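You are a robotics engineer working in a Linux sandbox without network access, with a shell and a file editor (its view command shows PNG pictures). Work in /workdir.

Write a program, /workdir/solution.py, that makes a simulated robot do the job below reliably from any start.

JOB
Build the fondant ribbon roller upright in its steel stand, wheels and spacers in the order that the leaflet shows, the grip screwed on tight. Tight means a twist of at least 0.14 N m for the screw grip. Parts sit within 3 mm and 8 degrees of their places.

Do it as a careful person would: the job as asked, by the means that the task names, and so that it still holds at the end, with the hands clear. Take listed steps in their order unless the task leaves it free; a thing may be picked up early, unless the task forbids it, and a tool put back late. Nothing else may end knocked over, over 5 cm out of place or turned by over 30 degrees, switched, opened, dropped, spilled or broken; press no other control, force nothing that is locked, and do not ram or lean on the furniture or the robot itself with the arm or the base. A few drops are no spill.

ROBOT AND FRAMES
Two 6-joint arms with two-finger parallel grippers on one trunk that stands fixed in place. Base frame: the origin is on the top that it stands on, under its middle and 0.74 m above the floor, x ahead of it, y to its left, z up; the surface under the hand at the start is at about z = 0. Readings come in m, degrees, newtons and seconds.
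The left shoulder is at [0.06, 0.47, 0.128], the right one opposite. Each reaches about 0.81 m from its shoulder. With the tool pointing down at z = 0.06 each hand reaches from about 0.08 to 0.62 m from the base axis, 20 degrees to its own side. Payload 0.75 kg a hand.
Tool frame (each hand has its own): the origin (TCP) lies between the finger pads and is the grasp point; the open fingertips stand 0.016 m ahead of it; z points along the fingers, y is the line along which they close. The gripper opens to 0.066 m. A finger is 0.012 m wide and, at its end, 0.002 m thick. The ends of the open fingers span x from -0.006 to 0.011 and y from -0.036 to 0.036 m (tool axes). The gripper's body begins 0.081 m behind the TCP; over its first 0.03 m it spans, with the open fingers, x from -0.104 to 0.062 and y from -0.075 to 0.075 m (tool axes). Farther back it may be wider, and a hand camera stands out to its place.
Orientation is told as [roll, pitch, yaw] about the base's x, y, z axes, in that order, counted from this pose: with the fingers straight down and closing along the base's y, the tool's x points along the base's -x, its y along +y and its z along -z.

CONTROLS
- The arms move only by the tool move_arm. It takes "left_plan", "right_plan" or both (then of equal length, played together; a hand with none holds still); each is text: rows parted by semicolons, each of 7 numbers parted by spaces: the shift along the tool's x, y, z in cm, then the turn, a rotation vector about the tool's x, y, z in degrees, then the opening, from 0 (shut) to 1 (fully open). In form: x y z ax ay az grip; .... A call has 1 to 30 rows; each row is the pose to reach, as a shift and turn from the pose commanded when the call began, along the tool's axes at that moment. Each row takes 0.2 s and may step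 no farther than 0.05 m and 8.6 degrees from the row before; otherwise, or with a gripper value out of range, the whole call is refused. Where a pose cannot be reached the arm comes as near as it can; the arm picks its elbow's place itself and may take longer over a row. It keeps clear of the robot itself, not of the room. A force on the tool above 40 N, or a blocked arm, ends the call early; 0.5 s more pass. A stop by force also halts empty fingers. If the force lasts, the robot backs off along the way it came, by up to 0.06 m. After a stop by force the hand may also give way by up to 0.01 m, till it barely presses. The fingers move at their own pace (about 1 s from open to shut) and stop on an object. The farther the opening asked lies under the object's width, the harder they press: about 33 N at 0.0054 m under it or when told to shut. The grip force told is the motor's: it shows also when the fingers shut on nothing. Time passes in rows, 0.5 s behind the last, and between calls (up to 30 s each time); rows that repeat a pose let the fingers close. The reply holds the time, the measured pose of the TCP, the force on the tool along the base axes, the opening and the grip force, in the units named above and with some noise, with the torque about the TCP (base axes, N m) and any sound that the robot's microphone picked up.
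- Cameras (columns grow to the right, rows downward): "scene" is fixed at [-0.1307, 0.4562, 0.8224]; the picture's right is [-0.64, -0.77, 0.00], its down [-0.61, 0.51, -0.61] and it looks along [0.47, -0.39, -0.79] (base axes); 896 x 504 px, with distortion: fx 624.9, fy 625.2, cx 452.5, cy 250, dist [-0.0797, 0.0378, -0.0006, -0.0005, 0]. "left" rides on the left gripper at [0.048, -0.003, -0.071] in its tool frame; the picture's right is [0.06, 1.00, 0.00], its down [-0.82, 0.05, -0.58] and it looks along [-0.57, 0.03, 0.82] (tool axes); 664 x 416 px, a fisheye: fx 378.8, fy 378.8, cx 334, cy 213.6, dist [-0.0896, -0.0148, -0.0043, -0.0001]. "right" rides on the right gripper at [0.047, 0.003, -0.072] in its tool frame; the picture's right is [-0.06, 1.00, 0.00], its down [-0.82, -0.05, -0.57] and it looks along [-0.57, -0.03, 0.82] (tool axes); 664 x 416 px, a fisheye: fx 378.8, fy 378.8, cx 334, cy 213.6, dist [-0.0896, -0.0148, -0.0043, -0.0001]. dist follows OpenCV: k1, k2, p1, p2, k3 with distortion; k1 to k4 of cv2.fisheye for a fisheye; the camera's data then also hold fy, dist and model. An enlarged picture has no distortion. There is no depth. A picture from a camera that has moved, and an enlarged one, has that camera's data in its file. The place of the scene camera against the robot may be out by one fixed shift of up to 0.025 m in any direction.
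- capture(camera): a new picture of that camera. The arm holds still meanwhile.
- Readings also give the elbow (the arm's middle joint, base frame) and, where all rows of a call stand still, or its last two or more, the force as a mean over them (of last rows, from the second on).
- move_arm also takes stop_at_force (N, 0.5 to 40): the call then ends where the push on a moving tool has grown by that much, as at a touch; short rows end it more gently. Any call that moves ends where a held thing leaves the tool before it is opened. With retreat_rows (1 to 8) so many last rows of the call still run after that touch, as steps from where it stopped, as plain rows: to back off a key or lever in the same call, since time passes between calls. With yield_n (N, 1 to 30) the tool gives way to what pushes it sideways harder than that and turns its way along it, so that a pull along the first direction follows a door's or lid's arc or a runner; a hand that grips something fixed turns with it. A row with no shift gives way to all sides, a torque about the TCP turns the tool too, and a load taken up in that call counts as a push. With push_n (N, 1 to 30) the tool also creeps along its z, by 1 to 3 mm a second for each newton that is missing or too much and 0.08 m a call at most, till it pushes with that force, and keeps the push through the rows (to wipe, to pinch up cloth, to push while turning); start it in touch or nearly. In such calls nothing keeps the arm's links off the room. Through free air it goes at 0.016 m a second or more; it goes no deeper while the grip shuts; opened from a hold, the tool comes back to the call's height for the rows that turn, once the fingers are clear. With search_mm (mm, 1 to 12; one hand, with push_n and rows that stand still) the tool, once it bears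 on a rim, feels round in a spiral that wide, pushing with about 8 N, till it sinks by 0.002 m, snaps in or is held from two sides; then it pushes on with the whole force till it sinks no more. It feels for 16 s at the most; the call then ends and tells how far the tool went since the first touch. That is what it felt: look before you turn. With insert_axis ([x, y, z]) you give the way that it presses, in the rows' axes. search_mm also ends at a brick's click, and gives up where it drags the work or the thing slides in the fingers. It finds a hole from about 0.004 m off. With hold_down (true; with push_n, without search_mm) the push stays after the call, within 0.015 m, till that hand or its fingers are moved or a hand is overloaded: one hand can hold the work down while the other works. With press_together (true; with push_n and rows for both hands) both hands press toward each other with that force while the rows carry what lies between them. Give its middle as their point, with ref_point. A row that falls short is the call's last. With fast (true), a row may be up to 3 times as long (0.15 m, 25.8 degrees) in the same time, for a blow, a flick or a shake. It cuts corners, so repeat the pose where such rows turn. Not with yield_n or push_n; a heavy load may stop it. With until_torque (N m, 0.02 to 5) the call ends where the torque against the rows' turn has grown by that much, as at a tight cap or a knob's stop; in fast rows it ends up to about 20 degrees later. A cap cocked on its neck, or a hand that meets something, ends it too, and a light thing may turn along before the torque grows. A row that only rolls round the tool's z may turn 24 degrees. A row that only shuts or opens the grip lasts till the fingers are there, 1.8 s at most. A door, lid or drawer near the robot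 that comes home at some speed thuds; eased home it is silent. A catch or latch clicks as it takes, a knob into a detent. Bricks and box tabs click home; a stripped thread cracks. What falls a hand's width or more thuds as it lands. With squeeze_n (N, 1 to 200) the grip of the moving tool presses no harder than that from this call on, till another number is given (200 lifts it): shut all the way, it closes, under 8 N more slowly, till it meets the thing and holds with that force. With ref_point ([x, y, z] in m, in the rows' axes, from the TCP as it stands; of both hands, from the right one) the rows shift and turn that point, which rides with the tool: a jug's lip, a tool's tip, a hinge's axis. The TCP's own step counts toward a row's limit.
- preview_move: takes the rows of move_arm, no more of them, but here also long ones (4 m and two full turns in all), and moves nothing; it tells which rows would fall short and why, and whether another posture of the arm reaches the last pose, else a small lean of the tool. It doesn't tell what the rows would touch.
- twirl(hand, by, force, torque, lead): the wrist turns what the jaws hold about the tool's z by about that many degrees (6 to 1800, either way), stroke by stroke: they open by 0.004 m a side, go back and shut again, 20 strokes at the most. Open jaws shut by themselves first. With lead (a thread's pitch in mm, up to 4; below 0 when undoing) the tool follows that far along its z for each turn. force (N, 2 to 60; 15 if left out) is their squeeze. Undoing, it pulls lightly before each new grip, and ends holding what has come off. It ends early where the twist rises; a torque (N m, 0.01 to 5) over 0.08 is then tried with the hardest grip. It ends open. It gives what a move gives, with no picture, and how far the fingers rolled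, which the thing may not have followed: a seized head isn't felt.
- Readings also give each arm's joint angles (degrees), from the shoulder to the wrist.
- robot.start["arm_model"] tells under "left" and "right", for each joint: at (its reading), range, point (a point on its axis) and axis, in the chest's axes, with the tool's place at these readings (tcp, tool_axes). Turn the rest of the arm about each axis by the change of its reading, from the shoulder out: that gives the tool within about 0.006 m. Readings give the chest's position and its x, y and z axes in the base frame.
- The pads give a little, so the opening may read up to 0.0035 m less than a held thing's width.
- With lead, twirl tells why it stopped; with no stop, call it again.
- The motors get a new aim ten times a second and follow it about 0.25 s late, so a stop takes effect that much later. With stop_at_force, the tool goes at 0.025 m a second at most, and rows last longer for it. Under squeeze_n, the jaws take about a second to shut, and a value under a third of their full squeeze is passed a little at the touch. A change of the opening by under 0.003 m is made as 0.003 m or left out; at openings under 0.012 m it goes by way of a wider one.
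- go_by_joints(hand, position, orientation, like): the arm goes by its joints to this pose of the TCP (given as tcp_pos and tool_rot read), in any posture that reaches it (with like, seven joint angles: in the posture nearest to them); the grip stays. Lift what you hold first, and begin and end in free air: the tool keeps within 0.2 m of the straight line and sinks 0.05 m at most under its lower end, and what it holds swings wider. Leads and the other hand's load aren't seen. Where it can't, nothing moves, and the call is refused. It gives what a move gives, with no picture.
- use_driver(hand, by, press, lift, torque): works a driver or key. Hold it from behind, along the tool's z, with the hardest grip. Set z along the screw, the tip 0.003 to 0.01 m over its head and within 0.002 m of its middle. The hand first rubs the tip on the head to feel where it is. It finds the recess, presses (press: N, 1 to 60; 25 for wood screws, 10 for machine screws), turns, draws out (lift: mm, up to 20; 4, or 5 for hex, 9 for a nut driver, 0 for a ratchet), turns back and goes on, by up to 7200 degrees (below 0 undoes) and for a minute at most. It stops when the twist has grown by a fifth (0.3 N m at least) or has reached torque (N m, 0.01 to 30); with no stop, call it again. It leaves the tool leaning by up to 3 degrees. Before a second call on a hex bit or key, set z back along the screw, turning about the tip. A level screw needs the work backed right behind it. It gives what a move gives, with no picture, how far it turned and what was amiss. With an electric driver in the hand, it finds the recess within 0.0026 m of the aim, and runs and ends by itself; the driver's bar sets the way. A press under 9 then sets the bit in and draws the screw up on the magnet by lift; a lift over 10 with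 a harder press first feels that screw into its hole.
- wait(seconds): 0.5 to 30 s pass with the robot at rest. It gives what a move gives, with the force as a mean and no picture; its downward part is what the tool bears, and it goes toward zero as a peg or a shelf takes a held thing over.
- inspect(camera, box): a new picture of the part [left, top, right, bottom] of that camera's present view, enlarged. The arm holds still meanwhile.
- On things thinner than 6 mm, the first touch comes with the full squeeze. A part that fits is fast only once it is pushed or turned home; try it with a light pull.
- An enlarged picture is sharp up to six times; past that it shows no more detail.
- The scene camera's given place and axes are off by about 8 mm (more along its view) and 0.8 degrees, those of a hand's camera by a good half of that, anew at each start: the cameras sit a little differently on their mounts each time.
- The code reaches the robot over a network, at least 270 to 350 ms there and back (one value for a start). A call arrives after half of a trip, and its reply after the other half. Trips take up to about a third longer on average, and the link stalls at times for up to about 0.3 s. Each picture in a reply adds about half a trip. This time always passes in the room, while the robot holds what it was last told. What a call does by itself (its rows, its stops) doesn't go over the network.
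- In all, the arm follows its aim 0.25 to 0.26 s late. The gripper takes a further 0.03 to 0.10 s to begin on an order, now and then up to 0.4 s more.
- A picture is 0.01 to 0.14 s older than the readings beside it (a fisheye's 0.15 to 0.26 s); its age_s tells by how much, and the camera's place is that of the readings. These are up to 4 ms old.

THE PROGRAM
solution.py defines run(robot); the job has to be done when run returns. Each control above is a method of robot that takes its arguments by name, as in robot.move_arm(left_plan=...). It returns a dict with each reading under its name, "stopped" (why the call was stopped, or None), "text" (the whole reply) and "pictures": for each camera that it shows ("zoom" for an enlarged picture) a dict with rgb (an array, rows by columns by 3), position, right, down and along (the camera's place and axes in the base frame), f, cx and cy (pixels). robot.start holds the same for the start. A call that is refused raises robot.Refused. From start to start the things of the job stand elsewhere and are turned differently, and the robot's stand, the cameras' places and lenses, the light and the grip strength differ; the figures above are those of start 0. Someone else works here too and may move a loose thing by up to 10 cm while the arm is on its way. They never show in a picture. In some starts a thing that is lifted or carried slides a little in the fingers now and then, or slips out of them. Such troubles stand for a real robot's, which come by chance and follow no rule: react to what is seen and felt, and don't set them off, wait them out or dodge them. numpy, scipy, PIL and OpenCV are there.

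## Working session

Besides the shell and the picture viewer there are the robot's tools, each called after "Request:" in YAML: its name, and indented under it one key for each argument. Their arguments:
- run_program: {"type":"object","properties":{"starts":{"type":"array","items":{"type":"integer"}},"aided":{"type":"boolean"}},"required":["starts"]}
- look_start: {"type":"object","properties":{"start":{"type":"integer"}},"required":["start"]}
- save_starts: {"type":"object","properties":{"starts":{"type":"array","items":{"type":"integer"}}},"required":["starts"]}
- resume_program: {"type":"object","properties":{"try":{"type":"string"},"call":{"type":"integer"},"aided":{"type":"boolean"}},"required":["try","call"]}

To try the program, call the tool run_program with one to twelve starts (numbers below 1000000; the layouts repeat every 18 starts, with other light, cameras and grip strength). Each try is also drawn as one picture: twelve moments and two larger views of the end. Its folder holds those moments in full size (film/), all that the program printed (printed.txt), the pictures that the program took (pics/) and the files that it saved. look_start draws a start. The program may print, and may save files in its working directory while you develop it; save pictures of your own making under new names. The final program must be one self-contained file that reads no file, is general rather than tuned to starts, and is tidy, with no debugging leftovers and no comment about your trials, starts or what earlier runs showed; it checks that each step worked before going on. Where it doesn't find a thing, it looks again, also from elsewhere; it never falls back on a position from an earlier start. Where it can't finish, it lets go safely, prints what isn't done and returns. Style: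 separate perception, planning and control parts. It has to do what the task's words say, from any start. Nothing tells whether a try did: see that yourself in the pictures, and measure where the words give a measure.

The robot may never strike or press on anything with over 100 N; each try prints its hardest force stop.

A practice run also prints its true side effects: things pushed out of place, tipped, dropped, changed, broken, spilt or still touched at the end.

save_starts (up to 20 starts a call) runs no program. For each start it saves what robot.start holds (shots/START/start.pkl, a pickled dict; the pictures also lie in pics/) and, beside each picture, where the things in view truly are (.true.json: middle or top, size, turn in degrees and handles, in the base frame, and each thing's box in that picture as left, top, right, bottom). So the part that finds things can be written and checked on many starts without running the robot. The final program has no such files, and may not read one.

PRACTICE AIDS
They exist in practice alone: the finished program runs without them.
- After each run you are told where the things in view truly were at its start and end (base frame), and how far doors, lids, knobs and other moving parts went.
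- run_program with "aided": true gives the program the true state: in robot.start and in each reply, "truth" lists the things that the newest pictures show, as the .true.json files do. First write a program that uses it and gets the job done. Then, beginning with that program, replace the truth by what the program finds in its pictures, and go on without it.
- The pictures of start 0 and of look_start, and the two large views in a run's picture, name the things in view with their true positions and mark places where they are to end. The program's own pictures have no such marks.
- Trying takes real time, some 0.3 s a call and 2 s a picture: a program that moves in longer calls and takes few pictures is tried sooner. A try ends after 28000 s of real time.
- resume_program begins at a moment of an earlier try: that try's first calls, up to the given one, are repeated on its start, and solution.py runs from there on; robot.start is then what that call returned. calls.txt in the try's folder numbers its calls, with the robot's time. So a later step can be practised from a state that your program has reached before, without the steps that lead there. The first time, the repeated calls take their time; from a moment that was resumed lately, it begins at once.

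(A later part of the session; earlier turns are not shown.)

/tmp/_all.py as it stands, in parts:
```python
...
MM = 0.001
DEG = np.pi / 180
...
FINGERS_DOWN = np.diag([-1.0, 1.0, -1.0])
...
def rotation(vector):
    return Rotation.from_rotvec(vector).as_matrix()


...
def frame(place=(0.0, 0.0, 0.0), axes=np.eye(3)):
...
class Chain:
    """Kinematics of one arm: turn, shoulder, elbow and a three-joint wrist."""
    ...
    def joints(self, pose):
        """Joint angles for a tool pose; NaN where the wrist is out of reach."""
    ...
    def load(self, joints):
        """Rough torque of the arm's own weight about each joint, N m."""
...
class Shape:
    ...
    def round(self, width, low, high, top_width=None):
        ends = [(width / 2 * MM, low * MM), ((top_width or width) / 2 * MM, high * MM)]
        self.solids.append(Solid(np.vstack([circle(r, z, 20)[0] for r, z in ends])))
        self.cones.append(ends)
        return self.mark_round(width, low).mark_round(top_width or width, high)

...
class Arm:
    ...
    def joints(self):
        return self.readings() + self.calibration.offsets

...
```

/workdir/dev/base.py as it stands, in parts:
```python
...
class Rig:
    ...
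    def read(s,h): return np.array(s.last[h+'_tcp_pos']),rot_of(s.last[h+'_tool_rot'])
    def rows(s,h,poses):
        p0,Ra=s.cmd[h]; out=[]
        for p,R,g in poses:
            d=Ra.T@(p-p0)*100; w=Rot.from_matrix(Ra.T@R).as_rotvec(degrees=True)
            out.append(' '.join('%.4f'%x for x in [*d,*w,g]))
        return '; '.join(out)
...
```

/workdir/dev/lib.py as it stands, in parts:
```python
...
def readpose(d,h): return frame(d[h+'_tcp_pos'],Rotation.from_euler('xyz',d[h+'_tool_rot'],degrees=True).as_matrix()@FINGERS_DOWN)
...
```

View /tmp/m.png

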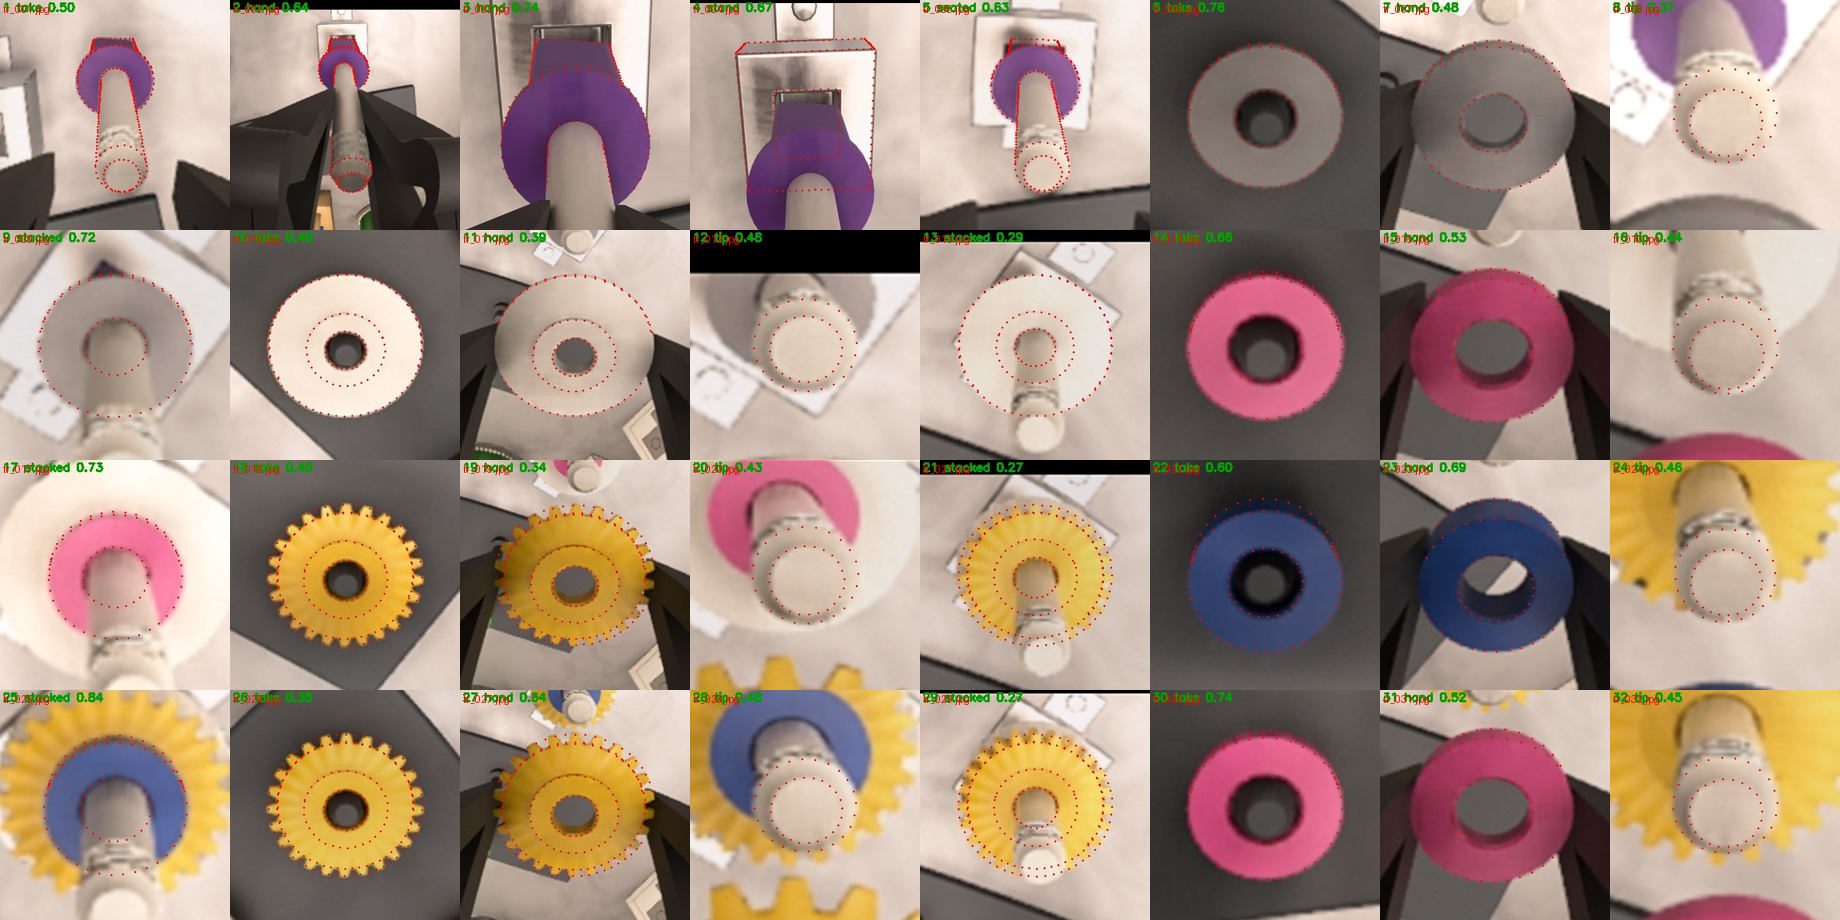

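```bash
cd /workdir && export OMP_NUM_THREADS=1 OPENBLAS_NUM_THREADS=1 && cat > dev/t20.py <<'E'
exec(open('/workdir/dev/lib.py').read())
L=pickle.load(open(f'/workdir/runs/{sys.argv[1]}/log.pkl','rb')); a,b=int(sys.argv[2]),int(sys.argv[3])
C={h:Chain([.06,.47*k,.128]) for h,k in (('left',1),('right',-1))}; cmd={}; n=0; prev={}; t=0
for name,kw,d in L[1:]:
    if name=='note': continue
    n+=1
    if name=='go_by_joints': cmd[kw['hand']]=frame(kw['position'],Rotation.from_euler('xyz',kw['orientation'],degrees=True).as_matrix()@FINGERS_DOWN)
    if name=='move_arm':
        h='left' if 'left_plan' in kw else 'right'; rows=[np.array(r.split(),float) for r in kw[h+'_plan'].split(';')]; r=rows[-1]
        c0=C[h].joints(cmd[h]); cmd[h]=cmd[h]@frame(r[:3]/100,rotation(r[3:6]*DEG)); c=C[h].joints(cmd[h]); P=readpose(d,h); q=C[h].joints(P)
        if a<=n<=b: print(n,f"{len(rows):2d} {d['t']-t:4.1f}s {d['real']:4.1f}",'dcmd',np.clip((c-c0)/DEG,-9.99,9.99)[:5],'dq',np.clip((q-prev[h][0])/DEG,-9.99,9.99)[:5],'lead',((c-q)/DEG)[:5],'dp',np.round((P-prev[h][1])[:3,3]/MM,1))
        prev[h]=(q,P)
    elif a<=n<=b: print(n,name)
    t=d.get('t',t)
E
python dev/t20.py 009_start27 122 165; python - <<'E'
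import pickle
for r in ('009_start27','008_start18'):
    L=[e for e in pickle.load(open(f'/workdir/runs/{r}/log.pkl','rb')) if e[0]!='note'][:55]
    print(r,sum(e[2].get('real',0) for e in L if e[0]=='move_arm'),sum(e[2].get('real',0) for e in L if e[0]=='capture'),[e[2]['t'] for e in L if 't' in e[2]][-1])
E
```

```text
122 28  8.9s 10.9 dcmd [-9.99  9.99 -9.99  0.27 -1.52] dq [-9.99  9.99 -9.99  0.3  -1.04] lead [-0.13 -2.53 -0.26 -0.01 -0.11] dp [ -58.9 -176.3 -122.6]
123 capture
124  4  2.1s  2.0 dcmd [ 0.    2.98  5.34 -0.   -6.  ] dq [-0.03  0.85  5.04  0.11 -5.93] lead [-0.1  -0.39  0.03 -0.12 -0.18] dp [  0.1   0.1 -34.6]
125  2  1.2s  1.3 dcmd [ 0.   -0.    0.   -0.08  0.49] dq [ 0.03 -0.03  0.44 -0.32 -0.02] lead [-0.13 -0.37 -0.4   0.13  0.33] dp [-1.4  1.3 -1.9]
126  2  1.2s  1.4 dcmd [-0.    0.   -0.    0.11 -0.92] dq [-0.04  0.2  -0.05  0.17 -0.67] lead [-0.09 -0.57 -0.36  0.07  0.08] dp [ 1.  -2.  -1.8]
127  2  1.2s  1.5 dcmd [ 0.    0.   -0.    0.08  0.37] dq [ 0.   -0.    0.04  0.18  0.37] lead [-0.09 -0.57 -0.4  -0.03  0.08] dp [ 0.1  1.6 -0.2]
128  4  1.7s  2.8 dcmd [ 0.    0.76  1.17 -0.   -1.94] dq [-0.02  0.89  0.46 -0.02 -1.5 ] lead [-0.07 -0.69  0.31 -0.01 -0.36] dp [  0.4  -1.8 -11.1]
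129  2  1.2s  1.6 dcmd [ 0.    0.   -0.   -0.03  0.89] dq [ 0.04  0.04  0.29 -0.01  0.31] lead [-0.12 -0.73  0.01 -0.02  0.21] dp [-0.5  2.4 -1.8]
130  2  1.2s  1.3 dcmd [-0.   -0.    0.   -0.21 -0.79] dq [-0.02  0.05 -0.02 -0.23 -0.23] lead [-0.09 -0.79  0.04  0.01 -0.35] dp [-0.7 -1.1 -0.4]
131  2  1.2s  2.3 dcmd [-0.   -0.    0.    0.25 -0.14] dq [-0.01 -0.12  0.61  0.11 -0.78] lead [-0.09 -0.66 -0.57  0.14  0.28] dp [ 0.4 -0.1 -2. ]
132  2  1.6s  5.0 dcmd [0. 0. 0. 0. 0.] dq [ 0.02  0.04 -0.1   0.    0.06] lead [-0.1  -0.7  -0.48  0.14  0.23] dp [ 0.2 -0.1  0.1]
133  8  2.5s  5.2 dcmd [-0.   -3.71 -6.67  0.    8.09] dq [ 0.01 -1.56 -6.29  0.12  7.92] lead [-0.11 -2.85 -0.86  0.02  0.4 ] dp [ 0.4  0.  47.9]
134 26  6.9s 12.5 dcmd [ 9.99 -9.99  9.99  0.08 -0.82] dq [ 9.99 -9.99  9.99  0.23 -0.64] lead [ 0.22 -2.02 -0.58 -0.12  0.22] dp [ 64.2 161.6 108.7]
135 capture
136  4  2.1s  4.1 dcmd [-0.   -1.91  4.81  0.64 -1.35] dq [ 0.2  -1.54  4.25  0.26 -1.03] lead [ 0.02 -2.38 -0.01  0.26 -0.1 ] dp [ -6.3  12.9 -10.2]
137  3  1.4s  2.7 dcmd [-0.42 -0.19  1.12  0.3  -1.13] dq [-0.38 -0.12  1.03  0.49 -0.87] lead [-0.02 -2.46  0.08  0.07 -0.37] dp [-1.6  0.4 -4.5]
138  2  1.2s  2.2 dcmd [-0.    0.   -0.    0.09 -0.14] dq [-0.02 -0.28  0.39  0.15 -0.62] lead [ 0.   -2.17 -0.31  0.01  0.12] dp [ 0.5 -0.1  0. ]
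139 18  5.0s 11.4 dcmd [-0.    4.78  9.13 -0.   -9.99] dq [-0.06  2.93  8.52  0.16 -9.99] lead [ 0.06 -0.32  0.29 -0.15 -0.61] dp [  0.4  -0.1 -65.6]
140  2  1.6s  2.9 dcmd [0. 0. 0. 0. 0.] dq [ 0.1   0.06  0.24 -0.31 -0.27] lead [-0.05 -0.38  0.05  0.16 -0.34] dp [-0.4  0.1 -1.6]
141 10  2.9s  3.5 dcmd [-0.   -5.   -9.99  0.    9.99] dq [-0.04 -3.19 -9.99  0.    9.99] lead [-0.01 -2.19 -1.07  0.16  0.37] dp [ -0.7   0.2 100.4]
142 capture
143 22  7.5s  9.0 dcmd [ 9.99 -5.36  9.99 -1.4  -9.99] dq [ 9.99 -7.4   9.99 -1.34 -9.99] lead [ 0.08 -0.15 -0.03  0.1  -0.33] dp [  92.1  222.4 -123.3]
144 capture
145  4  2.1s  2.3 dcmd [ 0.    3.23  3.03  0.14 -6.53] dq [ 0.01  3.39  2.76  0.08 -6.51] lead [ 0.08 -0.32  0.24  0.16 -0.35] dp [  2.    0.2 -33.9]
146  2  1.2s  1.7 dcmd [-0.   -0.    0.    0.18  0.93] dq [-0.01 -0.03  0.25  0.12  0.21] lead [ 0.09 -0.29 -0.01  0.22  0.37] dp [-2.1  1.  -0.9]
147  2  1.3s  1.4 dcmd [ 0.    0.   -0.    0.09 -0.86] dq [ 0.02  0.09  0.07  0.18 -0.29] lead [ 0.07 -0.38 -0.08  0.13 -0.2 ] dp [ 0.6  0.5 -0.9]
148  2  1.2s  1.3 dcmd [-0.    0.    0.   -0.33 -0.17] dq [ 0.04  0.04 -0.01 -0.31 -0.33] lead [ 0.03 -0.42 -0.08  0.11 -0.04] dp [ 0.9 -1.  -0.2]
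149  4  1.6s  1.8 dcmd [-0.    1.56  1.04 -0.05 -2.44] dq [ 0.03  1.35  1.13 -0.01 -2.41] lead [ 0.01 -0.21 -0.16  0.07 -0.07] dp [ -0.9   0.7 -13.3]
150  2  1.2s  1.3 dcmd [ 0.    0.   -0.    0.07 -0.16] dq [ 0.01  0.08 -0.08  0.19 -0.13] lead [-0.   -0.3  -0.08 -0.04 -0.1 ] dp [ 1.   0.3 -0.2]
151  2  1.3s  1.4 dcmd [ 0.   -0.    0.   -0.18  0.41] dq [-0.08 -0.03  0.21 -0.12  0.01] lead [ 0.07 -0.27 -0.29 -0.1   0.3 ] dp [-1.6 -0.3 -0.7]
152  2  1.2s  1.7 dcmd [-0.    0.    0.    0.32 -0.8 ] dq [ 0.03  0.04 -0.05 -0.04 -0.49] lead [ 0.04 -0.31 -0.24  0.25 -0.01] dp [ 1.9 -0.5 -0.1]
153  2  1.9s  3.3 dcmd [0. 0. 0. 0. 0.] dq [ 0.03 -0.01  0.04  0.1  -0.08] lead [ 0.01 -0.3  -0.28  0.16  0.08] dp [ 0.2  0.4 -0.1]
154  8  2.4s  4.8 dcmd [ 0.   -6.72 -4.53  0.    9.31] dq [ 0.07 -4.9  -4.11  0.11  8.86] lead [-0.06 -2.12 -0.7   0.05  0.53] dp [ 1.2 -0.4 49. ]
155 22  6.1s 11.7 dcmd [-9.99  9.99 -9.99 -0.66  9.99] dq [-9.99  9.99 -9.99 -0.61  9.99] lead [-0.14 -2.13 -0.5   0.    0.1 ] dp [ -81.7 -248.5  109.3]
156 capture
157  5  2.4s  3.8 dcmd [ 0.36 -5.72  9.99  0.98 -5.07] dq [ 0.26 -5.66  9.99  0.76 -4.88] lead [-0.04 -2.2  -0.17  0.22 -0.09] dp [-11.9  24.4  -9.8]
158  3  1.4s  2.7 dcmd [-0.26  0.    0.99  0.13 -1.13] dq [ 0.11 -0.03  0.65 -0.04 -0.93] lead [-0.4  -2.17  0.17  0.38 -0.3 ] dp [ 0.9 -0.1 -3.2]
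159  2  1.2s  2.4 dcmd [ 0.   -0.    0.   -0.82  0.73] dq [-0.05 -0.06  0.19 -0.49  0.02] lead [-0.35 -2.11 -0.03  0.05  0.41] dp [-2.2 -0.5 -0.5]
160  2  1.3s  2.3 dcmd [ 0.   -0.   -0.    0.27 -0.65] dq [ 0.01 -0.03  0.14 -0.02 -0.31] lead [-0.36 -2.08 -0.17  0.33  0.07] dp [ 0.3 -0.4 -0.5]
161  2  1.2s  2.5 dcmd [ 0.   -0.   -0.    0.23  0.25] dq [-0.08 -0.04  0.02  0.4  -0.02] lead [-0.28 -2.04 -0.19  0.17  0.35] dp [0.6 0.5 0.1]
162 19  5.1s 12.3 dcmd [ 0.    4.87  9.66 -0.   -9.99] dq [-0.22  2.86  9.86  0.14 -9.99] lead [-0.06 -0.03 -0.39  0.02  0.22] dp [ -0.3  -0.8 -71.6]
163  2  1.4s  2.9 dcmd [0. 0. 0. 0. 0.] dq [ 0.01  0.06 -0.01  0.01  0.05] lead [-0.07 -0.09 -0.38  0.01  0.17] dp [ 0.   0.2 -0.4]
164 10  2.9s  3.0 dcmd [-0.   -5.5  -9.99  0.    9.99] dq [-0.12 -3.56 -9.99  0.12  9.99] lead [ 0.06 -2.04 -1.14 -0.1   0.62] dp [ -0.9  -0.4 106. ]
165 capture
009_start27 139.78280329704285 56.68167185783386 124.2
008_start18 119.38141202926636 105.6784610748291 101.6
```

```bash
cd /workdir && export OMP_NUM_THREADS=1 OPENBLAS_NUM_THREADS=1 && sed -n 1,64p dev/e4.py | grep -n -i -B2 -A14 "wrist\|settle" | head -50; python dev/t20.py 007_start27 52 100 | cut -c1-200 | grep -v capture | head -42
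```

```text
40-                    J=a.chain.jacobian(q[0]); e=np.zeros(6); e[3:5]=np.linalg.lstsq(J[:2,3:5],(E-a.pose())[:2,3],rcond=None)[0]
41-                big=np.abs(e)*[.5,.5,.3,.2,.2,.03]>.0003; h=np.where(big,np.sign(e),a.heading); r=a.readings()
42:                c=np.where(h==a.heading,a.command+big*e,r+e+a.friction.lead(r,h*.85)); a.heading=h; a.send([c,c]); note(a,'settle',want=q[0],mode=rep,it=it)
43-            if rep==2: a.reply=robot.wait(seconds=3); note(a,'wait',want=q[0])
44-            a.follow(straight(a.chain,a.pose(),shifted(a.pose(),-UP*.012),.004)); note(a,'down',want=q[0],mode=rep)
45-        park(a)
46-    if not EXTRA: return
47-    l,r=arms
48-    go(l,l.chain.joints(frame([.3,.36,.30],tool_axes(-90*DEG,55*DEG)))); 
49-    for yaw,tilt in ((0,0),(45,0),(90,0),(135,0),(180,0),(90,80)):
50-        q=r.chain.joints(frame([.3,-.02,.27] if tilt==0 else [.3,.05,.33],tool_axes(yaw*DEG,tilt*DEG)))
51-        if not np.isfinite(q).all(): print('no',yaw); continue
52-        go(r,q); robot.capture(camera='left'); note(r,'gripper')
53-    park(r)
54-    go(l,l.chain.joints(frame([.2,.3,.30],tool_axes(-120*DEG,-20*DEG)))); 
55-    for g in (1,.75,.5,.25,.1):
56-        l.opening=g; l.send([l.command]*3); robot.capture(camera='left')
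53  8  2.9s  3.6 dcmd [ 9.99  9.99 -9.99 -9.99  1.93] dq [ 9.99  9.99 -9.99 -9.99  1.53] lead [ 0.05 -0.13 -1.22 -0.62  0.46] dp [-74.2 126.3   5.5]
55  4  2.1s  2.3 dcmd [ 4.98 -4.91  8.11  2.65 -3.08] dq [ 4.81 -2.61  6.81  2.12 -2.28] lead [ 0.22 -2.43  0.08 -0.08 -0.34] dp [-40.6   2.8 -12.4]
57 10  3.3s  4.1 dcmd [-9.99  5.2  -9.99  9.99 -9.99] dq [-9.99  3.04 -9.99  9.99 -9.99] lead [-0.08 -0.27 -1.    0.19 -0.19] dp [134.4  19.9  21.3]
59  4  2.1s  1.9 dcmd [ 3.97 -9.99  9.99 -0.93 -7.54] dq [ 3.73 -9.99  9.99 -0.72 -7.31] lead [ 0.17 -2.45  0.25 -0.02 -0.43] dp [-41.4 -14.   -2.3]
61 12  3.7s  5.1 dcmd [-9.99  9.99 -9.99  9.99  9.99] dq [-9.99  8.98 -9.99  9.99  9.99] lead [-0.38 -0.08 -1.12  0.73  0.41] dp [ 172.  -196.2   11.7]
63  4  2.1s  2.2 dcmd [ 0.68 -9.99  9.99 -1.68 -5.21] dq [ 0.12 -9.99  9.99 -0.88 -4.73] lead [ 0.18 -1.97 -0.28 -0.07 -0.07] dp [-40.2 -13.7  10.2]
65 24  6.1s  7.9 dcmd [ 9.99 -9.99  9.99 -9.99 -9.99] dq [ 9.99 -9.99  9.99 -9.99 -9.99] lead [ 0.15 -1.67  0.02 -0.31 -0.13] dp [-245.1  116.4  -25.7]
67  4  2.1s  2.9 dcmd [ 0.58  9.99 -9.99 -0.05  2.75] dq [ 0.75  8.44 -9.99 -0.45  2.47] lead [-0.03  0.09 -0.93  0.09  0.15] dp [ 7.  41.6  5.9]
69 11  3.5s  4.4 dcmd [-9.99  9.99 -9.99  9.99  1.27] dq [-9.99  9.99 -9.99  9.99  1.66] lead [-0.05 -0.21 -0.72  0.42 -0.25] dp [ 82.2  80.3 -21. ]
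71  4  2.1s  2.5 dcmd [-0.71  9.99 -9.99  0.74  8.43] dq [-0.72  9.99 -9.99  0.8   7.96] lead [-0.04 -0.27 -1.02  0.36  0.22] dp [29.4 33.6 -0.7]
73 17  4.6s  5.4 dcmd [-4.7  -9.99  9.99 -9.99 -1.51] dq [-4.65 -9.99  9.99 -9.99 -0.74] lead [-0.1  -2.43  0.25 -0.17 -0.55] dp [  86.5 -118.3    7.4]
74  7  2.3s  2.6 dcmd [ 1.78 -7.44  9.99 -0.04 -9.99] dq [ 1.63 -7.48  9.99 -0.11 -9.99] lead [ 0.06 -2.39  0.36 -0.1  -0.52] dp [-24.3 -10.9 -35. ]
75  2  1.2s  2.7 dcmd [-0.3  -0.22  0.43 -0.   -0.24] dq [ 0.03 -0.32  0.65 -0.11 -0.28] lead [-0.27 -2.29  0.14  0.01 -0.48] dp [-0.8 -1.3 -1. ]
76  2  1.2s  1.5 dcmd [-0.14  2.14 -1.28  0.32  0.  ] dq [-0.26 -0.05  0.03  0.29 -0.78] lead [-0.15 -0.1  -1.17  0.03  0.3 ] dp [2.3 1.4 0.4]
77  2  1.2s  1.7 dcmd [ 0.41  0.15 -0.25 -0.32  0.73] dq [-0.01  0.24 -0.57  0.03  0.65] lead [ 0.26 -0.19 -0.85 -0.31  0.38] dp [-0.1 -0.1  1.1]
78  5  1.8s  2.3 dcmd [-0.11 -2.23  3.44  0.1  -3.06] dq [ 0.02 -0.01  2.25 -0.13 -2.28] lead [ 0.14 -2.41  0.34 -0.09 -0.4 ] dp [  0.9   0.7 -11.6]
79  8  2.5s  3.3 dcmd [ 9.99  9.99 -9.99 -6.45  3.16] dq [ 9.99  9.99 -9.99 -6.21  2.72] lead [ 0.26 -0.35 -0.83 -0.33  0.03] dp [-37.  132.6  45. ]
80  7  2.2s  3.6 dcmd [ 1.41 -9.99  9.99 -0.51 -9.99] dq [ 1.48 -8.73  9.99 -0.69 -9.99] lead [ 0.19 -2.28 -0.15 -0.14 -0.17] dp [-19.6 -16.4 -34.4]
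81  2  1.2s  1.5 dcmd [ 0.   -0.    0.    0.43 -0.  ] dq [ 0.06 -0.02  0.01 -0.02  0.02] lead [ 0.13 -2.26 -0.16  0.31 -0.18] dp [-0.5  0.1  0.1]
82  2  1.2s  1.5 dcmd [0. 0. 0. 0. 0.] dq [-0.02 -0.1   0.14  0.08 -0.19] lead [ 0.14 -2.16 -0.3   0.24  0.01] dp [-0.1  0.1  0.2]
83  2  1.2s  1.4 dcmd [0. 0. 0. 0. 0.] dq [ 0.01 -0.03  0.02 -0.    0.01] lead [ 0.14 -2.13 -0.32  0.24  0.  ] dp [-0.1 -0.1  0.1]
84  5  1.8s  2.2 dcmd [ 0.03 -0.49  3.03 -0.62 -2.73] dq [ 0.01 -0.21  2.52  0.02 -2.1 ] lead [ 0.15 -2.42  0.19 -0.4  -0.62] dp [ -0.5  -0.2 -11.7]
85  6  2.1s  4.0 dcmd [-9.78 -4.22 -4.02  2.92  9.86] dq [-9.44 -4.44 -3.11  2.52  9.25] lead [-0.19 -2.2  -0.72 -0.   -0.01] dp [ 50.4 -65.7  47.8]
86  7  2.2s  2.4 dcmd [ 1.77 -5.9   9.99 -0.99 -9.55] dq [ 1.45 -6.06  9.99 -0.85 -9.49] lead [ 0.13 -2.04 -0.26 -0.14 -0.07] dp [-20.2 -15.3 -37.5]
87  2  1.2s  1.6 dcmd [-0.    1.88 -0.9   0.4   0.49] dq [ 0.03 -0.02 -0.26  0.23  0.06] lead [ 0.1  -0.14 -0.91  0.02  0.36] dp [-0.6  1.   1.6]
88  2  1.2s  1.5 dcmd [-0.31  0.09  0.   -0.36  0.21] dq [-0.19  0.23 -0.31 -0.06  0.33] lead [-0.02 -0.28 -0.6  -0.28  0.23] dp [ 1.6 -0.7 -0.2]
89  2  1.2s  1.6 dcmd [ 0.28 -1.81  0.81 -0.   -0.64] dq [ 0.1  -0.07  0.38 -0.21 -0.33] lead [ 0.16 -2.02 -0.18 -0.07 -0.08] dp [-0.2 -0.1 -1.4]
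90 wait
91  5  1.8s  2.4 dcmd [ 0.04 -0.22  2.71 -0.26 -2.66] dq [ 0.01 -0.2   2.43  0.02 -2.48] lead [ 0.19 -2.04  0.1  -0.35 -0.26] dp [ -0.3   0.3 -11.1]
92 19  4.7s  5.5 dcmd [-9.99 -9.99  9.99  7.8   9.99] dq [-9.99 -9.99  9.99  7.53  9.99] lead [-0.28 -1.13  0.39 -0.08 -0.  ] dp [ -50.4 -417.    78.6]
93 22  5.2s  7.7 dcmd [ 4.06  7.8   9.99 -9.99 -6.92] dq [ 4.16  6.38  9.99 -9.99 -6.6 ] lead [ 0.13  0.01 -0.01 -0.39 -0.14] dp [  39.1 -140.1   -2.1]
94 27  6.2s  8.7 dcmd [ 9.99  9.99 -9.99  9.99 -9.99] dq [ 9.99  9.99 -9.99  9.99 -9.99] lead [ 0.16 -0.05 -1.07  0.48 -0.45] dp [ 38.8 548.7  28.2]
96 27  6.7s  7.5 dcmd [-9.99 -9.99  9.99 -9.99  9.99] dq [-9.99 -9.99  9.99 -9.99  9.99] lead [ 0.17 -1.11 -0.01 -0.24  0.29] dp [ -39.  -550.7  -30.2]
97 20  4.8s  4.9 dcmd [-9.99  2.13 -9.99  9.99  9.99] dq [-9.99  2.06 -9.99  9.99  9.99] lead [-0.12  0.07 -0.66  0.35  0.22] dp [-101.4  -61.1    0.6]
98  3  1.4s  2.7 dcmd [0. 0. 0. 0. 0.] dq [-0.1   0.11 -0.09  0.09  0.03] lead [-0.02 -0.03 -0.57  0.26  0.19] dp [ 0.1 -0.5  0.1]
100  3  2.5s  1.9 dcmd [0. 0. 0. 0. 0.] dq [ 0.04 -0.05 -0.14 -0.01  0.03] lead [-0.05  0.01 -0.43  0.27  0.16] dp [0.1 0.  0.8]
```

```bash
cd /workdir; ls; wc -l src/* dev/*; cat src/a_head.py src/b_geometry.py src/c_shapes.py
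```

```text
__pycache__
dev
pics
runs
shots
solution.py
src
start0
truths.txt
     28 src/a_head.py
    126 src/b_geometry.py
    168 src/c_shapes.py
    178 src/d_view.py
     66 src/e_rings.py
    117 src/f_calib.py
    133 src/g_parts.py
     50 src/h_clutter.py
    125 src/k_room.py
    126 src/l_grasps.py
     52 src/m_paths.py
     47 src/n_looks.py
    158 src/p_control.py
    235 src/s_job.py
     10 dev/a1.py
     59 dev/ba.py
     49 dev/base.py
     43 dev/camlib.py
     18 dev/common.py
     13 dev/dbg.py
     16 dev/e1.py
     49 dev/e2.py
     38 dev/e3.py
     64 dev/e4.py
     37 dev/e5.py
     37 dev/fitm.py
     24 dev/fr.py
     20 dev/fr2.py
     53 dev/harness.py
     26 dev/kin.py
     48 dev/lib.py
      5 dev/mk.sh
      9 dev/mont.py
     21 dev/o1.py
  19537 dev/pnp.pkl
     59 dev/pnp.py
     55 dev/st.py
     11 dev/sv.py
     14 dev/t1.py
     24 dev/t10.py
     25 dev/t11.py
     48 dev/t12.py
      4 dev/t13.py
     43 dev/t14.py
      8 dev/t15.py
     12 dev/t16.py
     11 dev/t17.py
     31 dev/t18.py
      6 dev/t19.py
     19 dev/t2.py
     14 dev/t20.py
      2 dev/t3.py
     15 dev/t4.py
     15 dev/t5.py
      6 dev/t6.py
     12 dev/t7.py
     10 dev/t8.py
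     24 dev/t9.py
  22253 total
"""Builds the fondant ribbon roller in its stand with a two-armed robot.

The program has five parts: the parts' shapes and the arms' geometry, perception
(pictures to poses and obstacles), planning (grasps and paths), control (moves on
soft joints) and the job itself. Lengths are in metres and angles in radians,
except where a name or a comment says degrees.
"""
import copy
import functools
import itertools
from collections import namedtuple

import cv2
import numpy as np
from scipy import ndimage
from scipy.optimize import least_squares, minimize
from scipy.spatial import ConvexHull, cKDTree
from scipy.spatial.transform import Rotation

MM = 0.001
DEG = np.pi / 180
UP = np.array([0.0, 0.0, 1.0])


class Trouble(Exception):
    """A step did not work out; the message says what was seen or felt."""


# ----------------------------------------------------------------------------
# Geometry: poses are 4 x 4 matrices; most functions also take stacks of them
# ----------------------------------------------------------------------------

FINGERS_DOWN = np.diag([-1.0, 1.0, -1.0])


def about(axis, angle):
    """Rotation about the x (0), y (1) or z (2) axis."""
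    angle = np.asarray(angle, float)
    i, j = (axis + 1) % 3, (axis + 2) % 3
    axes = np.zeros(angle.shape + (3, 3))
    axes[..., axis, axis] = 1
    axes[..., i, i] = axes[..., j, j] = np.cos(angle)
    axes[..., j, i] = np.sin(angle)
    axes[..., i, j] = -axes[..., j, i]
    return axes


def rotation(vector):
    return Rotation.from_rotvec(vector).as_matrix()


def rotation_vector(axes):
    return Rotation.from_matrix(axes).as_rotvec()


def frame(place=(0.0, 0.0, 0.0), axes=np.eye(3)):
    place = np.asarray(place, float)
    pose = np.zeros(np.broadcast_shapes(place.shape[:-1], axes.shape[:-2]) + (4, 4))
    pose[..., :3, :3] = axes
    pose[..., :3, 3] = place
    pose[..., 3, 3] = 1
    return pose


def inverse(pose):
    return np.linalg.inv(pose)


def shifted(pose, offset):
    return frame(offset) @ pose


def to_world(pose, points):
    return np.asarray(points) @ pose[:3, :3].T + pose[:3, 3]


def to_local(pose, points):
    return (np.asarray(points) - pose[:3, 3]) @ pose[:3, :3]


def length(vectors):
    return np.linalg.norm(vectors, axis=-1)


def unit(vectors):
    return vectors / np.maximum(length(vectors), 1e-12)[..., None]


def tool_axes(yaw, tilt=0.0, side=0.0):
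    """Fingers down, then leaning by tilt (about the closing line) toward the direction yaw."""
    return about(2, yaw) @ about(1, -np.asarray(tilt)) @ about(0, side) @ FINGERS_DOWN


class Chain:
    """Kinematics of one arm: turn, shoulder, elbow and a three-joint wrist."""

    UPPER_ARM = np.array([0.0596, 0.0, 0.300])
    FOREARM = 0.300
    HAND = 0.1997
    LOW = np.array([-170, -99, 20, -170, 15, -170]) * DEG
    HIGH = np.array([170, 66, 165, 170, 122, 170]) * DEG

    def __init__(self, shoulder):
        self.shoulder = np.asarray(shoulder, float)

    def links(self, joints):
        """The tool's pose, the elbow, the wrist and the six joint axes."""
        turn, lift, bend, roll, pitch, spin = np.moveaxis(joints, -1, 0)
        upper = about(2, turn) @ about(1, lift)
        fore = upper @ about(1, bend)
        cuff = fore @ about(2, roll) @ about(1, pitch)
        elbow = self.shoulder + upper @ self.UPPER_ARM
        wrist = elbow + fore[..., 2] * self.FOREARM
        tool = frame(wrist + cuff[..., 2] * self.HAND, cuff @ about(2, spin))
        axes = np.stack([UP + 0 * elbow, upper[..., 1], upper[..., 1], fore[..., 2], cuff[..., 1], cuff[..., 2]], -2)
        return tool, elbow, wrist, axes

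    def pose(self, joints):
        return self.links(joints)[0]

    def joints(self, pose):
        """Joint angles for a tool pose; NaN where the wrist is out of reach."""
        axes = pose[..., :3, :3]
        x, y, z = np.moveaxis(pose[..., :3, 3] - axes[..., 2] * self.HAND - self.shoulder, -1, 0)
        upper, fore, span = length(self.UPPER_ARM), self.FOREARM, np.sqrt(x * x + y * y + z * z)
        crank = np.arctan2(self.UPPER_ARM[0], self.UPPER_ARM[2])
        with np.errstate(invalid="ignore"):
            lift = np.arctan2(np.hypot(x, y), z) - np.arccos((upper**2 + span**2 - fore**2) / (2 * upper * span)) - crank
            bend = np.arccos((span**2 - upper**2 - fore**2) / (2 * upper * fore)) + crank
        turn = np.arctan2(y, x)
        rest = np.swapaxes(about(2, turn) @ about(1, lift + bend), -1, -2) @ axes
        return np.stack([turn, lift, bend, np.arctan2(rest[..., 1, 2], rest[..., 0, 2]),
                         np.arccos(np.clip(rest[..., 2, 2], -1, 1)), np.arctan2(rest[..., 2, 1], -rest[..., 2, 0])], -1)

    def allowed(self, joints):
        return np.all((joints > self.LOW) & (joints < self.HIGH), axis=-1)

    def jacobian(self, joints):
        """Shift and turn of the tool (rows) for each joint (columns)."""
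        tool, elbow, wrist, axes = self.links(joints)
        pivots = np.array([self.shoulder, self.shoulder, elbow, wrist, wrist, wrist])
        return np.vstack([np.cross(axes, tool[:3, 3] - pivots).T, axes.T])

    def load(self, joints):
        """Rough torque of the arm's own weight about each joint, N m."""
        tool, elbow, wrist, axes = self.links(joints)
        hand = tool[..., :3, 3] + tool[..., :3, :3] @ np.array([-0.012, 0.0, -0.1])
        at_wrist = 0.55 * (hand - wrist)
        at_elbow = at_wrist + 1.25 * (wrist - elbow)
        at_shoulder = at_elbow + 1.82 * (elbow - self.shoulder)
        moments = np.stack([at_shoulder, at_shoulder, at_elbow, at_wrist, at_wrist, at_wrist], -2)
        return np.sum(np.cross(moments, -9.81 * UP) * axes, -1)


# ----------------------------------------------------------------------------
# Shapes of the parts and of the gripper
# ----------------------------------------------------------------------------


class Solid:
    """A convex body, given by its corners."""

    def __init__(self, corners):
        self.corners = np.asarray(corners, float)
        planes = ConvexHull(self.corners).equations
        self.planes = planes[np.unique(planes.round(6), axis=0, return_index=True)[1]]

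    def distance(self, points):
        """How far points lie outside (at least); below zero inside."""
        return (points @ self.planes[:, :3].T + self.planes[:, 3]).max(-1)

    def surface(self, spacing):
        """Points all over the surface, about spacing apart."""
        points = [self.corners]
        for a, b, c in self.corners[ConvexHull(self.corners).simplices]:
            count = int(max(length(a - b), length(b - c), length(c - a)) / spacing) + 1
            points.append([a + (i * (b - a) + j * (c - a)) / count for i in range(count + 1) for j in range(count + 1 - i)])
        points = np.vstack(points)
        return points[np.unique(np.floor(points / (0.8 * spacing)), axis=0, return_index=True)[1]]

    def hides(self, points, eye, margin):
        """Whether the body, grown by margin, lies between each point and the eye."""
        start = points @ self.planes[:, :3].T + self.planes[:, 3] - margin
        end = self.planes[:, :3] @ eye + self.planes[:, 3] - margin
        crossing = start / np.where(start == end, 1e-12, start - end)
        enter = np.where(start > 0, crossing, 0).max(-1)
        leave = np.where(end > 0, crossing, 1).min(-1)
        return (enter < leave) & ~np.any((start > 0) & (end > 0), axis=-1)


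def block(x, y, z):
    """A box from its ranges in mm."""
    return Solid(np.array(list(itertools.product(x, y, z))) * MM)


def circle(radius, z, count):
    """Points on a level circle, and its direction at each."""
    angles = (np.arange(count) + 0.5) * 2 * np.pi / count
    spokes = np.stack([np.cos(angles), np.sin(angles), 0 * angles], 1)
    return spokes * radius + UP * z, np.cross(UP, spokes)


def segment(start, end):
    """Points on a straight edge, and its direction at each."""
    count = max(1, int(length(end - start) / (2.5 * MM)))
    shares = (np.arange(count)[:, None] + 0.5) / count
    return start + shares * (end - start), np.tile(unit(end - start), (count, 1))


class Shape:
    """A part made of round and square pieces along its z axis; sizes are given in mm."""

    def __init__(self):
        self.solids, self.lines, self.cones = [], [], []

    def round(self, width, low, high, top_width=None):
        ends = [(width / 2 * MM, low * MM), ((top_width or width) / 2 * MM, high * MM)]
        self.solids.append(Solid(np.vstack([circle(r, z, 20)[0] for r, z in ends])))
        self.cones.append(ends)
        return self.mark_round(width, low).mark_round(top_width or width, high)

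    def square(self, width, low, high):
        half = [-width / 2, width / 2]
        self.solids.append(block(half, half, [low, high]))
        for x, y in itertools.product(half, half):
            self.lines.append(segment(np.array([x, y, low]) * MM, np.array([x, y, high]) * MM))
        return self.mark_square(width, low).mark_square(width, high)

    def mark_round(self, width, z):
        self.lines.append(circle(width / 2 * MM, z * MM, int(np.clip(1.3 * width, 24, 56))))
        return self

    def mark_square(self, width, z):
        corners = circle(width / np.sqrt(2) * MM, z * MM, 4)[0]
        self.lines += [segment(corners[k - 1], corners[k]) for k in range(4)]
        return self

    def edges(self, eye):
        """Points and directions of all creases, and of the outlines as seen from eye."""
        lines = list(self.lines)
        for (r0, z0), (r1, z1) in self.cones:
            slope = (r1 - r0) / (z1 - z0)
            grazing = (r0 + slope * (eye[2] - z0)) / max(np.hypot(eye[0], eye[1]), 1e-9)
            if abs(grazing) < 1 and z1 - z0 > 3 * MM:
                for side in (-1, 1):
                    spoke = about(2, np.arctan2(eye[1], eye[0]) + side * np.arccos(grazing))[:, 0]
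                    lines.append(segment(spoke * r0 + UP * z0, spoke * r1 + UP * z1))
        return np.vstack([line[0] for line in lines]), np.vstack([line[1] for line in lines])


Kind = namedtuple("Kind", "name shape hue width height")  # the shape's origin is the middle of its underside

BORE = 13.6  # mm, across the mouth of every ring's hole
PEG_SEAT = 0.020  # height at which the rings lie on their peg boards


def wheel(name, hue, width, tooth=0.0):
    shape = Shape().round(26, 0, 6).round(width - 2 * tooth, 2.2, 3.8).mark_round(BORE, 6)
    return Kind(name, shape.mark_round(width, 3.8) if tooth else shape, hue, width * MM, 6 * MM)


def spacer(name, hue, width, height):
    return Kind(name, Shape().round(width, 0, height).mark_round(BORE, height), hue, width * MM, height * MM)


EDGE_WHEEL = wheel("edge wheel", None, 52)
STITCH_WHEEL = wheel("stitch wheel", 50, 48.6, tooth=2.7)
WAVY_WHEEL = wheel("wavy wheel", 23, 52)
WASHER = spacer("washer", None, 34, 4)
NARROW_SPACER = spacer("narrow spacer", 335, 28, 5)
MEDIUM_SPACER = spacer("medium spacer", 215, 28, 10)
WIDE_SPACER = spacer("wide spacer", 110, 28, 19)
RINGS = [EDGE_WHEEL, STITCH_WHEEL, WAVY_WHEEL, WASHER, NARROW_SPACER, MEDIUM_SPACER, WIDE_SPACER]

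# The order that the leaflet shows, from the spindle's flange upward.
LEAFLET = [WASHER, EDGE_WHEEL, NARROW_SPACER, STITCH_WHEEL, MEDIUM_SPACER, STITCH_WHEEL,
           NARROW_SPACER, EDGE_WHEEL, WIDE_SPACER, WAVY_WHEEL, WASHER]

PURPLE = 280
SPINDLE = Kind("spindle", Shape().square(20.9, 0, 58).round(32, 58, 62).round(12, 62, 150.2).round(12, 150.2, 154, 8.2),
               PURPLE, 32 * MM, 154 * MM)
GRIP = Kind("screw grip", Shape().round(32, 0, 4).round(27.7, 4, 43).round(27.7, 43, 47.3, 21.8), PURPLE, 32 * MM, 48 * MM)
STAND = Kind("stand", Shape().square(48.8, 0, 40.5).mark_square(24.2, 40.5), None, 48.8 * MM, 40.5 * MM)
ROD_TIP = Shape().round(12, -3.8, 0, 8.2)
PEG = Kind("peg", Shape().round(20, 0, 20).round(12, 20, 30), None, 20 * MM, 30 * MM)
FLANGE_TOP = 62 * MM  # on the spindle, above the end of its shank
BOARD_TOP = 10 * MM
SOCKET_FLOOR = 5 * MM  # where the spindle's shank ends in the stand

FULL_GAP = 0.066
PAD_X = 3 * MM  # the middle of the finger pads, along the tool's x
FINGERTIP = np.array([[8.6, 2.6, 15.6], [-1.2, 0.06, 16.2]]) * MM  # two corners of the end of a shut finger


def both_fingers(points, gap):
    points = np.asarray(points) + [0, gap / 2, 0]
    return points, points * [1, -1, 1]


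def finger_solids(gap):
    """The two fingers at this opening, in the tool frame."""
    outline = [(x, y, z) for xs, ys, z in [((-1.2, 8.7), (0, 2.7), 16.2), ((-25, 26), (6, 29), -48), ((-20, 20), (6, 30), -81)]
               for x in xs for y in ys]
    return [Solid(points) for points in both_fingers(np.array(outline) * MM, gap)]


def open_finger_edges():
    """The edges of the open fingers that the hand's camera sees against the room."""
    ends = np.array([FINGERTIP[0] / MM, (14.2, 14.3, -12), (8, 0.12, 16.25), FINGERTIP[1] / MM, FINGERTIP[1] / MM, (-11.3, 2.8, -12)])
    shape = Shape()
    shape.lines = [segment(a, b) for points in both_fingers(ends * MM, FULL_GAP) for a, b in zip(points[::2], points[1::2])]
    return shape


HAND_BODY = [block((-23, 23), (-76, 76), (-108, -81)),  # finger rail
             block((-43, 37), (-50, 50), (-110, -98)),  # back plate
             block((20, 65), (-10, 10), (-105, -80)),  # hand camera
             Solid(np.array([(x, y, z) for x, z in [(-40, -88), (-100, -96), (-119, -126), (-75, -150), (-40, -145)]
                             for y in (-29, 29)]) * MM),  # second camera and its bracket
             block((-45, 28), (-30, 30), (-230, -100))]  # motor and wrist
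```

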